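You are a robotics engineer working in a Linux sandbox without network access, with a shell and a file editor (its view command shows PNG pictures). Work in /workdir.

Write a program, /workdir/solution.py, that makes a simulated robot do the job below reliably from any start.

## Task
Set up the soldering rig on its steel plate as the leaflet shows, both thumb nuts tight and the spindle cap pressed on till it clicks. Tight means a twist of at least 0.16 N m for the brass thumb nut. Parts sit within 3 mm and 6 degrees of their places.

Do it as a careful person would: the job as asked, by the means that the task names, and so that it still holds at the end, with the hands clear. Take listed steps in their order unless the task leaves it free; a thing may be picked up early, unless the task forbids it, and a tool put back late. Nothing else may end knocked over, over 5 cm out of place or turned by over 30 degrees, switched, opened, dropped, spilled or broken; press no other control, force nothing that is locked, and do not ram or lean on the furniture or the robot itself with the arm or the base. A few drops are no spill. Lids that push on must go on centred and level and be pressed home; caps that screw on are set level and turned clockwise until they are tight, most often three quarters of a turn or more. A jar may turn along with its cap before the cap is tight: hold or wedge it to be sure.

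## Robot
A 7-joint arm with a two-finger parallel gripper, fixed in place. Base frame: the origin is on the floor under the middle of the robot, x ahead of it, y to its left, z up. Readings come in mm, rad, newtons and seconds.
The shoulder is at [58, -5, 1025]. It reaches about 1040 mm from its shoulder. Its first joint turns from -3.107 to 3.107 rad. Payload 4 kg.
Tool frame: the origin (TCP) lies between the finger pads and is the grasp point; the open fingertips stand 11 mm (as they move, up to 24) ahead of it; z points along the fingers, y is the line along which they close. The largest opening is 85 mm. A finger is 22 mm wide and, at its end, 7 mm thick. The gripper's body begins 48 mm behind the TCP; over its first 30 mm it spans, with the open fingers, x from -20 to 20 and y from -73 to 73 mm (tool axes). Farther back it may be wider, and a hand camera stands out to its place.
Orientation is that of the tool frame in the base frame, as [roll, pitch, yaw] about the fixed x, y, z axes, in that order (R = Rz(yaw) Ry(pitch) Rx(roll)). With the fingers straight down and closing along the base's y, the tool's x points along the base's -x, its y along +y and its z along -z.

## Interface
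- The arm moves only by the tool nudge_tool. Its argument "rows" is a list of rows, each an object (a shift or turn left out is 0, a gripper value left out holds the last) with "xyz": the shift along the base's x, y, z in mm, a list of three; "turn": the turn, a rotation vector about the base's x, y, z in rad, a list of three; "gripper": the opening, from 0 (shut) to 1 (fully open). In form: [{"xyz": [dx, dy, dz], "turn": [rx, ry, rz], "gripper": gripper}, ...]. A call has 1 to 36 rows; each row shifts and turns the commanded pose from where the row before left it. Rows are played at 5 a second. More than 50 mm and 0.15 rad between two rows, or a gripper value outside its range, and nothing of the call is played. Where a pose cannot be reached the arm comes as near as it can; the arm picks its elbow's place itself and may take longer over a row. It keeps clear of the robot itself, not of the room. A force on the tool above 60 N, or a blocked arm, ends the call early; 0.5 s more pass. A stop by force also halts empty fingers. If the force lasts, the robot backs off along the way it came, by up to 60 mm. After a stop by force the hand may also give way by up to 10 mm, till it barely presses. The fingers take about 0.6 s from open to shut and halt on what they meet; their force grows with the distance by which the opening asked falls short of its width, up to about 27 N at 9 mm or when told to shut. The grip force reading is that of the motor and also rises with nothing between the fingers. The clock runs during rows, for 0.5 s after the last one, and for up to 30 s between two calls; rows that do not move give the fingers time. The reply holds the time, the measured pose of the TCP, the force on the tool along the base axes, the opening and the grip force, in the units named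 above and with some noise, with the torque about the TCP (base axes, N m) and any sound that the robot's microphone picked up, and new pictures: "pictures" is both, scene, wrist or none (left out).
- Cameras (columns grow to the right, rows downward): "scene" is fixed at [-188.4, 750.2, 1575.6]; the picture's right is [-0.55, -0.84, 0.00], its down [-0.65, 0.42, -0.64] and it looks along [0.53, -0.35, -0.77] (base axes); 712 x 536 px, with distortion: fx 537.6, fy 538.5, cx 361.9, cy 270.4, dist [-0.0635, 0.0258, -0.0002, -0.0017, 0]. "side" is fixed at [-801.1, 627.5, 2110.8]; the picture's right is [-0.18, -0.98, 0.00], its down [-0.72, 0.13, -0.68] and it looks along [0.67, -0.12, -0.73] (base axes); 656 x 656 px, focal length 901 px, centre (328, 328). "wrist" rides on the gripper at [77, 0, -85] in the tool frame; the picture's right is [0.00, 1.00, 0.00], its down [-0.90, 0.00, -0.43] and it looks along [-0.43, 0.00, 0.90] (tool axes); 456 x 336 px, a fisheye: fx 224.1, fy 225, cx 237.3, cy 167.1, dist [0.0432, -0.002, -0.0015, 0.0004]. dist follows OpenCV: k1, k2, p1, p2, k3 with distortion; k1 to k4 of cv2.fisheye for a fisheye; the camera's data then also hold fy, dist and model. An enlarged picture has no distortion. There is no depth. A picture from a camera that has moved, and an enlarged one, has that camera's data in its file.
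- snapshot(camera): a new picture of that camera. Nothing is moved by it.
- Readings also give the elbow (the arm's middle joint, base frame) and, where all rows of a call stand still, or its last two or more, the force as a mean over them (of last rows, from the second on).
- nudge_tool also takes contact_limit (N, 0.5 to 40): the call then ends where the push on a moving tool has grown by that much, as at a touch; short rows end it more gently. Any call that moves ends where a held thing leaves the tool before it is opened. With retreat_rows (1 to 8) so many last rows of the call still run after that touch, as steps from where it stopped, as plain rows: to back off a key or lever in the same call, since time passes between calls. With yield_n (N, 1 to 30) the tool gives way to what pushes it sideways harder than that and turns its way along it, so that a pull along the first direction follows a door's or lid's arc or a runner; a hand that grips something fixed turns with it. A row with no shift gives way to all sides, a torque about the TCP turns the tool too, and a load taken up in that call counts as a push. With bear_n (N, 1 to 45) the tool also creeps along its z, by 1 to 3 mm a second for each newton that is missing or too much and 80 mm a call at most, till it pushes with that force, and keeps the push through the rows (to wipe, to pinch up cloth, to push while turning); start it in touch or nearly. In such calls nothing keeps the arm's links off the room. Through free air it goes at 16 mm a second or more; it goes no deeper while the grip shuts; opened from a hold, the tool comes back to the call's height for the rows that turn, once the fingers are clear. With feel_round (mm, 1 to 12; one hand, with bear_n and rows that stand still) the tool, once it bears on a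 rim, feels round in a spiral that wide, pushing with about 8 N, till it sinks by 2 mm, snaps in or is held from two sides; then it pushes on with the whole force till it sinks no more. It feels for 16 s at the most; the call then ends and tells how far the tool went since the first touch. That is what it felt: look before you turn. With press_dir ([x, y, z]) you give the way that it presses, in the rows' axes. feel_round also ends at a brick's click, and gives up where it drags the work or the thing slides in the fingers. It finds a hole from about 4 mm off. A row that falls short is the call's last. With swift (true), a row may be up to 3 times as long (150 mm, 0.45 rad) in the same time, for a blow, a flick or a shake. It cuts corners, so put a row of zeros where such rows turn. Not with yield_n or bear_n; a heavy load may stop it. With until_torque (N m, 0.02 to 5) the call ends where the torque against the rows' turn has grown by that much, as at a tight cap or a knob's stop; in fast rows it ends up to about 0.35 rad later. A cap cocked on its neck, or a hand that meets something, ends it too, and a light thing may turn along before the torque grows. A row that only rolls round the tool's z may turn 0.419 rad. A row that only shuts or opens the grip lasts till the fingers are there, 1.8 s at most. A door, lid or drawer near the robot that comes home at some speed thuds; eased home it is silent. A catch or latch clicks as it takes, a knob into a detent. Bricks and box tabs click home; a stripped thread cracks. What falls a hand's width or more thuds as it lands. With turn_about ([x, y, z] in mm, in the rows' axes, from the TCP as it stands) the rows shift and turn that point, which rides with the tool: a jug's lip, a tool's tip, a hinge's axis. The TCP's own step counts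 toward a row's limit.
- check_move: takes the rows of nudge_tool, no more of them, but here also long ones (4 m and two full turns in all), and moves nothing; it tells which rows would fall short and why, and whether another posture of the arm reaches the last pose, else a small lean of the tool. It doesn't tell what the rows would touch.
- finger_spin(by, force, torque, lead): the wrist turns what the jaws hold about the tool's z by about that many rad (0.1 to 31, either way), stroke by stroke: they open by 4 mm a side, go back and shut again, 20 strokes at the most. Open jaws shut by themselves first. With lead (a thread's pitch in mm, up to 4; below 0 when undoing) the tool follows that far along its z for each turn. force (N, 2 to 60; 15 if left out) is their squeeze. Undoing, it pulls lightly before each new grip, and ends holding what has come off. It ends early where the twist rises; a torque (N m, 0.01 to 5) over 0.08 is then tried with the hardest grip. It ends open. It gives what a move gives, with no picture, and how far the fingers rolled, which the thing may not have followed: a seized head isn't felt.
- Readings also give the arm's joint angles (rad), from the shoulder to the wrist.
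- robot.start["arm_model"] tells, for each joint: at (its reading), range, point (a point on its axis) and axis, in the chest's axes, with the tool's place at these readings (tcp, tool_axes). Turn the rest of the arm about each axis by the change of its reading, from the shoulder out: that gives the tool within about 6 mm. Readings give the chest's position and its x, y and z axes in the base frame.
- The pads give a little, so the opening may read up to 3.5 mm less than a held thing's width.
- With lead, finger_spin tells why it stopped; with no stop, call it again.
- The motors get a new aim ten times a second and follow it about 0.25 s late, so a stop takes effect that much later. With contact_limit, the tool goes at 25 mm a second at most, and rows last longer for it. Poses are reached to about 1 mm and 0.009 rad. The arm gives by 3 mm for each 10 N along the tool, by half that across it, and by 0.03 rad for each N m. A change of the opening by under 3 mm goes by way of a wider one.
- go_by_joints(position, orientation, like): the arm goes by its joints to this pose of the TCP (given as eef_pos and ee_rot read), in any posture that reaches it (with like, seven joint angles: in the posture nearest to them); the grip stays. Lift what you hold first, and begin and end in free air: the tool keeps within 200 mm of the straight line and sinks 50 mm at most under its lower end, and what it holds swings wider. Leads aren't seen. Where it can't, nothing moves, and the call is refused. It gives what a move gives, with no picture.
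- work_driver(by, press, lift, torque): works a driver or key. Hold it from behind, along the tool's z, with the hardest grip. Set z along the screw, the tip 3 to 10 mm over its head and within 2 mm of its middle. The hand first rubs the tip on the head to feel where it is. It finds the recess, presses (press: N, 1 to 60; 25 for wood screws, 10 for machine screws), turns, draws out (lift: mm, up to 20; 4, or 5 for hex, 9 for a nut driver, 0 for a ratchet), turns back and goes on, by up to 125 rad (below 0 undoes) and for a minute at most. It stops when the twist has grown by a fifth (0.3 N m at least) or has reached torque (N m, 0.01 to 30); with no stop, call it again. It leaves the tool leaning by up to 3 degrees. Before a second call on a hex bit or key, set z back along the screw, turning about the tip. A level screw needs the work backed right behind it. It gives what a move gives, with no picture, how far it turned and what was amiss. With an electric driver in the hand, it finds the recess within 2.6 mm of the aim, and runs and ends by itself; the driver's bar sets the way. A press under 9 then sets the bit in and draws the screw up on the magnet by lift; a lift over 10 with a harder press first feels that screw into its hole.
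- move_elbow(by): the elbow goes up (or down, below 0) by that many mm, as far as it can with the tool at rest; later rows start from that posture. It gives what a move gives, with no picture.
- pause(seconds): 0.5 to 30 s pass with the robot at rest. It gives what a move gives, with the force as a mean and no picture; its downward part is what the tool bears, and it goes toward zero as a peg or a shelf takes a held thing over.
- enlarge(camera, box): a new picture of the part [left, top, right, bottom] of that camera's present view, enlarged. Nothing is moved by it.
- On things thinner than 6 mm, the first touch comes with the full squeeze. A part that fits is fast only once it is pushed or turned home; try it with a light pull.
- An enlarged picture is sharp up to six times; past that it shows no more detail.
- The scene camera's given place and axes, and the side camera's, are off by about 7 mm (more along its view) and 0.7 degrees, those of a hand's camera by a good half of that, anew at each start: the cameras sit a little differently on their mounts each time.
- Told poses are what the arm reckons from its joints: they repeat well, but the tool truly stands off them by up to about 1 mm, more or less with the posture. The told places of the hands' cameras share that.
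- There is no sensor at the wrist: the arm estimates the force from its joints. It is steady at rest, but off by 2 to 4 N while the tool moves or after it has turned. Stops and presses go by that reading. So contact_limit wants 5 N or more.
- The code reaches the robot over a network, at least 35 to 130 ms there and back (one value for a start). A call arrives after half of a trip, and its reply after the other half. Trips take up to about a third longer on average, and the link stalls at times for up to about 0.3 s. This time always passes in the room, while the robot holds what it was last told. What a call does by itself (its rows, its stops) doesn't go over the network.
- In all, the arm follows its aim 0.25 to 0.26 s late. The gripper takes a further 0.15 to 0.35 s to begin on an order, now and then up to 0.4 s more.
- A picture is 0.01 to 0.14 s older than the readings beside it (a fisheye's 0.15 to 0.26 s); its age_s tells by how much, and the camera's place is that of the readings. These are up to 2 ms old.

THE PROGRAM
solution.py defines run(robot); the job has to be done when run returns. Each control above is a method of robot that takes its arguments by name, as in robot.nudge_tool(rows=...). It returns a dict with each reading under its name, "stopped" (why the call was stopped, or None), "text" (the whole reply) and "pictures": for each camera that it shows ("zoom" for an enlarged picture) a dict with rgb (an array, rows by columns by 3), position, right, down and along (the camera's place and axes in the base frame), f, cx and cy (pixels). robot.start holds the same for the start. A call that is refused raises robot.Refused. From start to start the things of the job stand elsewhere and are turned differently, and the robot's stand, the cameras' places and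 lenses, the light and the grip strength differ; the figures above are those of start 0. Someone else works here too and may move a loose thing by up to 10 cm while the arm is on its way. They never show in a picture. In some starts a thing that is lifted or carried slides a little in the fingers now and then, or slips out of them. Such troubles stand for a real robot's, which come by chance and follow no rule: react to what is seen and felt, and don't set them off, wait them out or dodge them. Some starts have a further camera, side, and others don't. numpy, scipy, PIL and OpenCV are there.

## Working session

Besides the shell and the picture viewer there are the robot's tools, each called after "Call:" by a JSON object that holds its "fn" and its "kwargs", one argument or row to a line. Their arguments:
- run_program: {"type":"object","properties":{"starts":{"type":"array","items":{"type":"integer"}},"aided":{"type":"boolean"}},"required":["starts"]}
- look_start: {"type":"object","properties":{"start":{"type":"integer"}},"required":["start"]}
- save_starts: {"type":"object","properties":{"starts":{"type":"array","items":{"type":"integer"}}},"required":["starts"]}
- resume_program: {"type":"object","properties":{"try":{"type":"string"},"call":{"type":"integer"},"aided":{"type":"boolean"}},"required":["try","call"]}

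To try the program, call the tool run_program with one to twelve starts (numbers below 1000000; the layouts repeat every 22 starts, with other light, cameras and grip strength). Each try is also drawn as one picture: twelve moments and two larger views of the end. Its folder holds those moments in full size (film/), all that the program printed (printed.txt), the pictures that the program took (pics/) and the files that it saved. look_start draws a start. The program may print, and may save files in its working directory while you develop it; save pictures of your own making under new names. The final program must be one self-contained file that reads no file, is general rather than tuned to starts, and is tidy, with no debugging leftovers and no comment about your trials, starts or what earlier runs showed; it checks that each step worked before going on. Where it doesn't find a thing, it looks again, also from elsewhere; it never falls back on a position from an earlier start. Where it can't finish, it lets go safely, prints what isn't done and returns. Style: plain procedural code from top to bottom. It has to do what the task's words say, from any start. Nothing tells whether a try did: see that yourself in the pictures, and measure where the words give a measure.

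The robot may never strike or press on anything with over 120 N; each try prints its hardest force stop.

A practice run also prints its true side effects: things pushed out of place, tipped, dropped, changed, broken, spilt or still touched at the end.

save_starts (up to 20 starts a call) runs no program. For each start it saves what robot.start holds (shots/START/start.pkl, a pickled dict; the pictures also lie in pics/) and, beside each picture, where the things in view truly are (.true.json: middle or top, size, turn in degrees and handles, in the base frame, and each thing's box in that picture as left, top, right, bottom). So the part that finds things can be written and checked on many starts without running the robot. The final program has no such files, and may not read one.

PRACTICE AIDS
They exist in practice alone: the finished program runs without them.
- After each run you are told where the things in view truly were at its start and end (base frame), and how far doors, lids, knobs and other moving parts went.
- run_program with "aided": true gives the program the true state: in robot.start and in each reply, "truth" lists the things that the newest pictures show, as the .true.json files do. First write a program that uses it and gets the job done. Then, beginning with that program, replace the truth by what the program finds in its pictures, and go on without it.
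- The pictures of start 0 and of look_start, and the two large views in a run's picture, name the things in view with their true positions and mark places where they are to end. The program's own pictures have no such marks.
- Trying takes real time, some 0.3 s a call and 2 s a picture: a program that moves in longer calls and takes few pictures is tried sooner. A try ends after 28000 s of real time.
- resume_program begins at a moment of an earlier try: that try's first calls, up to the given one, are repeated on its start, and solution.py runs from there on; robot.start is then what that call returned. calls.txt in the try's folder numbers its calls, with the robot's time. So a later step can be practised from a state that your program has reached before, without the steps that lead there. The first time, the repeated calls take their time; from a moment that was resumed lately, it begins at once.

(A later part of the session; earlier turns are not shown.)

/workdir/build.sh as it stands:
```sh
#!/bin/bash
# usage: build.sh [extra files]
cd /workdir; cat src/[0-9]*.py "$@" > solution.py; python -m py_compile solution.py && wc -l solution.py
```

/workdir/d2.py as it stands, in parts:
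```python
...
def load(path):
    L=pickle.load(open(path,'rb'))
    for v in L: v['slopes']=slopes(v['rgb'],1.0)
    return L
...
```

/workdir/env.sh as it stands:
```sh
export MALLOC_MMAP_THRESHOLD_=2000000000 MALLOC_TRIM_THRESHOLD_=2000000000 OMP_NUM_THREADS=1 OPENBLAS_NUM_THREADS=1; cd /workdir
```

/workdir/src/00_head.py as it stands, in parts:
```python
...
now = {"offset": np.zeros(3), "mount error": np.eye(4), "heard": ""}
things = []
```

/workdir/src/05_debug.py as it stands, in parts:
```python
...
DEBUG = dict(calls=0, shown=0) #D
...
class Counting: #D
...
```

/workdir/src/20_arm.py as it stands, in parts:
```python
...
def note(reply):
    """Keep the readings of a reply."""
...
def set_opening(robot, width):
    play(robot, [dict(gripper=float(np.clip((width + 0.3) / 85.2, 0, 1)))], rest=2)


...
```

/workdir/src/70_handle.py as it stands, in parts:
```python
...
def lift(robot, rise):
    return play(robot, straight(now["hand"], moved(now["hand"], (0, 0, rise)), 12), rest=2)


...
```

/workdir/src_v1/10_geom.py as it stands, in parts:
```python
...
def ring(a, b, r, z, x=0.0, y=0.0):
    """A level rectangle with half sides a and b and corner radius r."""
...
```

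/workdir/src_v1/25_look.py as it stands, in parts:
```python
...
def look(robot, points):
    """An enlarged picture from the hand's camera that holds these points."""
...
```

```bash
. /workdir/env.sh; cat > slides2.py <<'E'
import re,glob,sys
import numpy as np
for f in sorted(glob.glob('runs/0[12][0-9]*/printed.txt')):
    L=open(f).read().split('\n'); part=''
    for i,l in enumerate(L):
        m=re.match(r'\[(\d+)\] (\w+) cost',l)
        if m: part=m.group(2)
        if 'as gripped' in l and 'in hand' in L[i+2]:
            g=[re.search(r'in hand \[(.*?)\] (\S+) (\S+) (\S+)(.*)',L[i+k]) for k in (1,2)]
            if not all(g): continue
            gain=float(g[1].group(3))-float(g[0].group(3))
            if gain>0.035: print(f.split('/')[1],part,round(gain,2),l[:60],'|',g[0].group(0)[8:90],'|',g[1].group(0)[8:90])
E
python slides2.py | cut -c1-260| head -40; grep -B6 "left the tool" runs/021_start23/printed.txt runs/021_start26/printed.txt runs/022_start25/printed.txt runs/022_start26/printed.txt | grep -v "   > " | cut -c6-150
```

```text
020_start0 spindle 0.1 [360]   as gripped 0.0 TRUE d=[-0.3  0.9 -1.1] tilt=0/0 | [-0.18  0.01  0.1 ] -0.59 0.58 0.16 TRUE d=[-0.2  0.9 -1. ] tilt=0/0 | [-2.27  0.04  4.96] 1.95 0.68 0.22 TRUE d=[-3.5  1.   3.9] tilt=0/2
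022_start24 carrier 0.14 [95]   as gripped 0.0 TRUE d=[-1.3  0.5 -4.1] tilt=1/0 | [-0.29 -0.04  0.21] 1.86 0.47 0.15 TRUE d=[-1.2  0.5 -3.9] tilt=1/2 | [-0.38  0.    3.65] -1.3 0.61 0.26 TRUE d=[-1.7 -0.1 -0.5] tilt=1/2
022_start25 spindle 0.06 [424]   as gripped 0.0 TRUE d=[ 0.4  0.9 -1.1] tilt=0/0 | [-0.49 -0.    0.08] -0.19 0.53 0.14 TRUE d=[ 0.   0.9 -1. ] tilt=0/0 | [-3.26  0.03  7.42] 4.68 0.59 0.18 TRUE d=[-5.   1.1  6.4] tilt=0/5
022_start26 clamp 0.04 [181]   as gripped 0.0 TRUE d=[ 0.4 -0.7 -1. ] tilt=0/0 | [-1.14  0.05  0.24] -0.69 0.83 0.3 TRUE d=[ 1.2 -1.4 -0.8] tilt=0/1 | [-2.89  0.18  2.33] -2.03 0.87 0.33 TRUE d=[ 2.5 -2.5  1.1] tilt=0/2
022_start28 iron 0.04 [603]   as gripped 0.0 TRUE d=[ 1.2 -0.4  0.8] tilt=0/0 | [-0.17  0.04  0.07] 0.44 0.63 0.22 TRUE d=[ 1.2 -0.1  0.8] tilt=0/0 | [-0.96  0.02  1.78] -0.26 0.67 0.25 TRUE d=[1.3 0.8 2.4] tilt=0/0
021_start23/printed.txt-[83]   near view [-0.55 -0.22  0.43] 0.34 [0.65 0.64] TRUE d=[-1.6 -0.1  0.1] tilt=0/0
021_start23/printed.txt-[85]   down [-0.23  0.51  0.06 -0.09  0.   -0.05] [1.9 1.6 1.1]
021_start23/printed.txt-[86]   gripped 55.9 56 [-0.16  0.58 -0.14 -0.09  0.   -0.05] [2.  1.6 1.1]
021_start23/printed.txt-[89]   as gripped 0.0 TRUE d=[-1.5  0.2  0.6] tilt=1/0
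021_start23/printed.txt-[89]   in hand [-0.19  0.03 -0.25] -0.21 0.66 0.29 TRUE d=[-1.4  0.1  0.4] tilt=1/0
021_start23/printed.txt-[89]   in hand [-0.16  0.03 -0.57] -0.01 0.67 0.29 TRUE d=[-1.4  0.1  0. ] tilt=1/0
021_start23/printed.txt:[91]    + nudge_tool ['stopped in row 3: the held thing left the tool; the commanded pose is now the measured one']

021_start26/printed.txt-[77] STATE 1
021_start26/printed.txt-[77] carrier cost 0.0 True gap 6 pick [-281.86   -0.     -0.  ] place [-105.81    0.     -0.01]
021_start26/printed.txt-[84]   two views [ 0.   -0.    0.11] [-0.25 -0.02  0.41] z 14.91 0.32
021_start26/printed.txt-[84]   near view [-0.04 -0.05  0.41] 0.37 [0.7 0.6] TRUE d=[ 0.7 -1.2 -1.4] tilt=0/0
021_start26/printed.txt-[86]   down [ 0.59 -0.4  -0.69  0.32  0.06  0.28] [1.  0.7 0.5]
021_start26/printed.txt-[87]   gripped 55.9 56 [ 0.36 -0.06 -0.69 -0.09 -0.17  0.28] [0.9 0.2 0.2]
021_start26/printed.txt:[88]    + nudge_tool ['stopped in row 5: the held thing left the tool; the commanded pose is now the measured one']

022_start25/printed.txt-[350]   near view [ 0.87 -0.15 -0.11] 0.58 [0.83 0.72] TRUE d=[0.  1.1 1.1] tilt=0/0
022_start25/printed.txt-[352]   down [ 0.71  0.6   0.48 -0.32 -0.11 -0.13] [ 0.  -1.7 -0.4]
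022_start25/printed.txt-[353]   gripped 47.2 47 [ 0.63  0.54  0.48 -0.32 -0.12  0.15] [ 1.6 -1.5  0. ]
022_start25/printed.txt-[356]   as gripped 0.0 TRUE d=[-0.6  0.8  0.9] tilt=0/0
022_start25/printed.txt-[356]   in hand [-0.57 -0.03  0.11] -0.28 0.75 0.3 TRUE d=[-1.   0.5  1. ] tilt=0/0
022_start25/printed.txt-[356]   in hand [-0.66 -0.02  0.22] -0.4 0.75 0.3 TRUE d=[-1.   0.4  1.1] tilt=0/0
022_start25/printed.txt:[358]    + nudge_tool ['stopped in row 12: the held thing left the tool; the commanded pose is now the measured one']

022_start26/printed.txt-[50] STATE 0
022_start26/printed.txt-[50] spacer cost 0.57 True gap 6 pick [-44.45 -10.    -0.  ] place [-99.51 -10.     0.01]
022_start26/printed.txt-[58]   two views [ 0.  0. -0.] [ 0.15 -0.6   1.17] z 1.18 0.6
022_start26/printed.txt-[58]   near view [ 0.23 -0.59  1.17] 0.59 [0.86 0.63] TRUE d=[ 1.3 -1.  -1.2] tilt=0/0
022_start26/printed.txt-[60]   down [-0.08 -0.67  0.6   0.11  0.32  0.12] [ 0.9 -0.3  0.2]
022_start26/printed.txt-[61]   gripped 14.9 16 [0.04 0.72 0.48 0.11 0.32 0.12] [ 0.5 -1.4  0. ]
022_start26/printed.txt:[63]    + nudge_tool ['stopped in row 2: the held thing left the tool; the commanded pose is now the measured one']
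```

```bash
. /workdir/env.sh; sed -n 96,108p runs/022_start24/calls.txt | cut -c1-250; cat x_exp.py; grep -n "" runs/022_start26/printed.txt | sed -n 272,279p | cut -c1-200
```

```text
96 171.6 s enlarge
97 173.0 s nudge_tool
98 174.0 s nudge_tool
99 176.3 s nudge_tool
100 183.8 s nudge_tool
101 201.0 s nudge_tool
102 203.5 s nudge_tool
103 204.6 s nudge_tool
104 206.6 s nudge_tool
105 207.4 s nudge_tool
106 208.6 s nudge_tool
107 209.6 s nudge_tool
108 212.3 s nudge_tool


def run(robot):
    robot = Counting(robot)
    DEBUG["calls"], n_, t_ = pickle.load(open("/workdir/runs/017_start0/state_6.pkl", "rb")); now.update(n_); things[:] = t_
    now["room"] = now["room"].astype(float); note(robot.start)
    nut = min([t for t in things if t["name"] == "nut"], key=lambda t: norm((t["pose"] - now["hand"])[:2, 3]))
    hand = now["hand"].copy(); hand[:3, 3] = nut["pose"][:3, 3] + [0, 0, 1 + 3 + fingertip(24)]
    def truth(tag):
        r = robot.snapshot(camera="wrist")
        print(tag, [(t["yaw"], t["centre"], t["foot_top_z"]) for t in r["truth"] if "nut" in t["name"]], "hand yaw", round(np.degrees(yaw_of(now["hand"])), 1), "w", now["width"], "tz", now["torque"][2])
        return r
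    r = truth("start"); print([t for t in r["truth"] if "nut" in t["name"]], [k for k in r])
    play(robot, straight(now["hand"], hand, 10), rest=2)
    for torque in (0.16, 0.22, 0.22, 0.3, 0.3, 0.4, 0.5, 0.7, 1.0):
        r = note(robot.finger_spin(by=3, lead=1, torque=torque, force=15))
        print(torque, [l for l in r["text"].split("\n") if l.split(":")[0] not in ("eef_pos", "ee_rot", "ft_force", "mean force", "ft_torque", "width", "gripper_force", "joint angles", "elbow", "chest position", "chest axes")])
        truth("   ")
    play(robot, straight(now["hand"], moved(now["hand"], (0, 0, 50)), 10), rest=2)
    print([k for k in r])
272:[400]   lowered [0.17 0.16 2.38] [-2.2 -1.4  6.1]
273:[401]    + nudge_tool ['the tool went since the first touch: [-0.5, 0.6, -0.1]']
274:[401]   FELT [-0.33  0.76  2.28] [-0.9 -0.9  8.2]
275:[402]    + nudge_tool ['the tool went since the first touch: [-0.2, 0.1, 0.0]']
276:[402]   FELT [-0.53  0.96  2.28] [-2.1 -5.6  9.7]
277:[403]    + nudge_tool ['the tool went since the first touch: [0.1, -2.0, 0.4]']
278:[403]   FELT [-0.53 -0.94  2.58] [3.3 8.8 6.3]
279:[409]   as gripped -0.5 TRUE d=[ 1.1 -0.7 -1.9] tilt=0/0
```

```bash
. /workdir/env.sh; cat > x_exp.py <<'E'


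def run(robot):
    robot = Counting(robot)
    DEBUG["calls"], n_, t_ = pickle.load(open("/workdir/runs/022_start24/state_1.pkl", "rb")); now.update(n_); things[:] = t_
    note(robot.start)
    r = robot.snapshot(camera="wrist")
    print(now["hand"], now["width"], now["force"])
    print([t for t in r["truth"] if "carrier" in t["name"] or "plate" in t["name"]])
    look(robot, now["hand"][:3, 3] + ring(80, 80, 80, -15))
    set_opening(robot, 64)
    r = robot.snapshot(camera="wrist")
    print([t for t in r["truth"] if "carrier" in t["name"]])
    lift(robot, 40)
E
./build.sh x_exp.py
```

```text
1605 solution.py
```

Call:
{"fn": "resume_program", "kwargs": {
  "try": "022_start24",
  "call": 101,
  "aided": true
}}

```text
start 24: the program ran to its end; ended at 205 s after 5 calls; force stops 0; side effects: none; picture: runs/023_start24/film.png
truly, at the start (base frame, mm): steel base plate middle [583.0, 466.0, 765.0], turned -120.0 degrees; green carrier plate middle [408.0, 380.0, 758.0], turned -45.0 degrees; blue repair board middle [355.0, 645.0, 758.0], turned -45.0 degrees; black spacer middle [372.0, 330.0, 749.0], turned -103.0 degrees; red toe clamp middle [283.0, 629.0, 757.0], turned -45.0 degrees; black spacer middle [427.0, 525.0, 749.0], turned 63.0 degrees; red toe clamp middle [334.0, 578.0, 757.0], turned -45.0 degrees; reel spindle middle [150.0, 583.0, 767.0], turned 39.0 degrees; blue solder spool middle [541.0, 213.0, 754.0], turned -30.0 degrees; square steel dish middle [435.0, 690.0, 746.0], turned -40.0 degrees; yellow tip sponge middle [468.0, 762.0, 749.0], turned 52.0 degrees; brass wool tin middle [843.0, 307.0, 755.0], turned 148.0 degrees; shut flux jar middle [723.0, 241.0, 760.0], turned 158.0 degrees; grey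 iron cradle middle [765.0, 404.0, 757.0], turned 144.0 degrees; cordless iron middle [669.0, 301.0, 749.0], turned -148.0 degrees; brass thumb nut middle [211.0, 694.0, 746.0], turned 33.0 degrees
truly, at the end (base frame, mm): steel base plate middle [583.0, 466.0, 765.0], turned -120.0 degrees; green carrier plate middle [560.0, 523.0, 779.0], turned 59.0 degrees; blue repair board middle [355.0, 645.0, 758.0], turned -45.0 degrees; black spacer middle [592.0, 576.0, 760.0], turned -177.0 degrees; red toe clamp middle [283.0, 629.0, 757.0], turned -45.0 degrees; black spacer middle [529.0, 470.0, 760.0], turned -56.0 degrees; red toe clamp middle [334.0, 578.0, 757.0], turned -45.0 degrees; reel spindle middle [150.0, 583.0, 767.0], turned 39.0 degrees; blue solder spool middle [541.0, 213.0, 754.0], turned -30.0 degrees; square steel dish middle [435.0, 690.0, 746.0], turned -40.0 degrees; yellow tip sponge middle [468.0, 762.0, 749.0], turned 52.0 degrees; brass wool tin middle [843.0, 307.0, 755.0], turned 148.0 degrees; shut flux jar middle [723.0, 241.0, 760.0], turned 158.0 degrees; grey iron cradle middle [765.0, 404.0, 757.0], turned 144.0 degrees; cordless iron middle [669.0, 301.0, 749.0], turned -148.0 degrees; brass thumb nut middle [211.0, 694.0, 746.0], turned 33.0 degrees
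[[  0.51   0.86   0.07 560.95]
 [  0.85  -0.52   0.12 521.8 ]
 [  0.14   0.    -0.99 798.28]
 [  0.     0.     0.     1.  ]] 56.0 [-2.1 -2.8  7.7]
[{'name': 'steel base plate', 'centre': [583.0, 466.0, 765.0], 'size': [240.0, 176.0, 51.0], 'yaw': -120.0, 'tilt': 0, 'foot_top_z': [740.0, 791.0]}, {'name': 'green carrier plate', 'centre': [560.0, 523.0, 779.0], 'size': [150.0, 56.0, 9.0], 'yaw': 59.0, 'tilt': 5, 'foot_top_z': [768.0, 790.0]}]
[{'name': 'green carrier plate', 'centre': [560.0, 523.0, 779.0], 'size': [150.0, 56.0, 9.0], 'yaw': 59.0, 'tilt': 5, 'foot_top_z': [768.0, 791.0]}]
```

View /workdir/runs/023_start24/film.png

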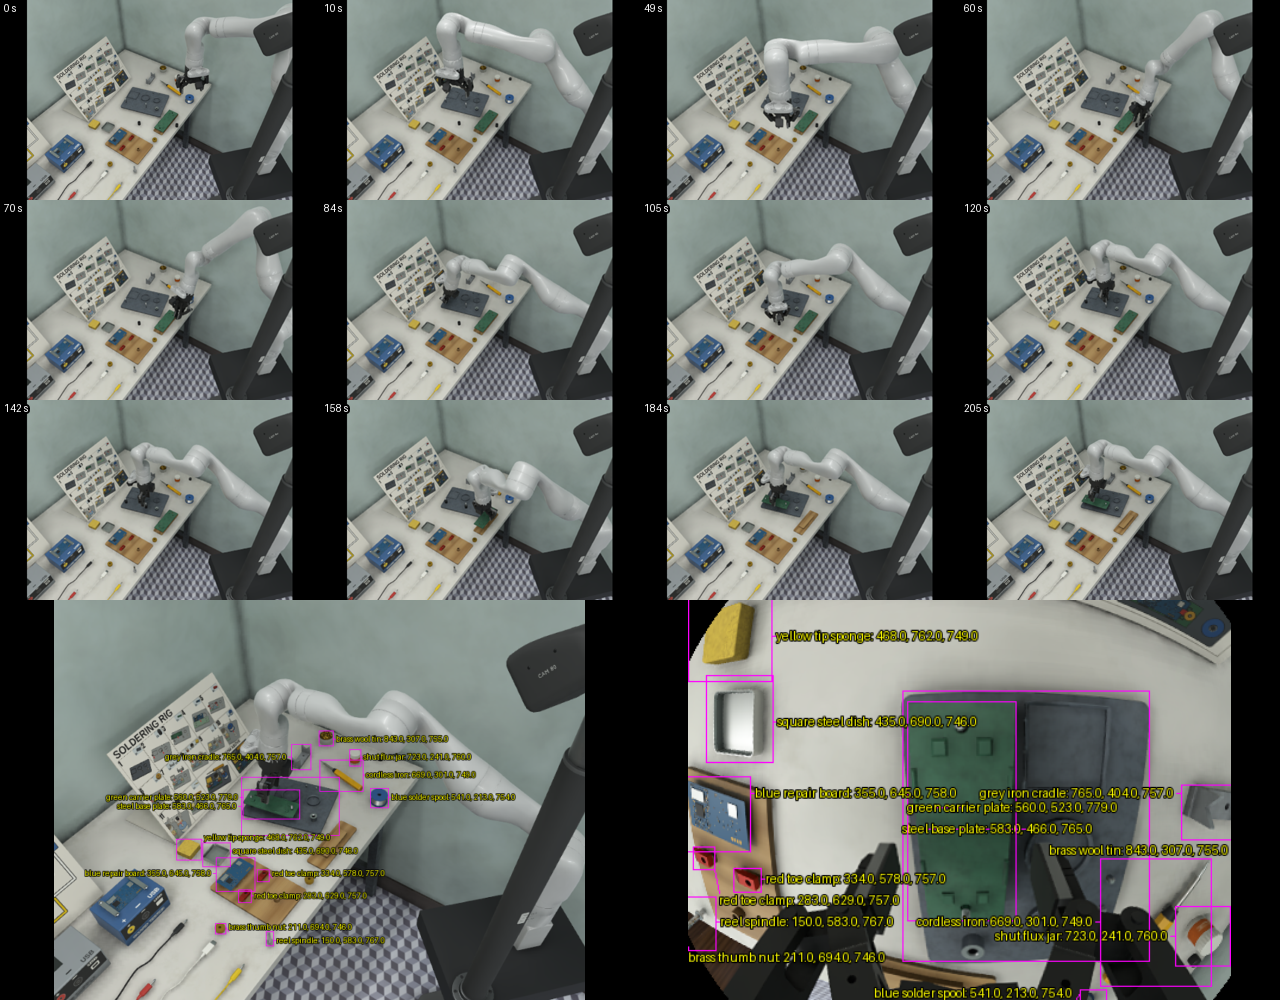

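```bash
ls /workdir/runs/023_start24/pics /workdir/runs/023_start24/film
```

```text
/workdir/runs/023_start24/film:
00_0s.png
01_10s.png
02_49s.png
03_60s.png
04_70s.png
05_84s.png
06_105s.png
07_120s.png
08_142s.png
09_158s.png
10_184s.png
11_205s.png

/workdir/runs/023_start24/pics:
125_wrist.json
125_wrist.png
126_zoom.json
126_zoom.png
128_wrist.json
128_wrist.png
```

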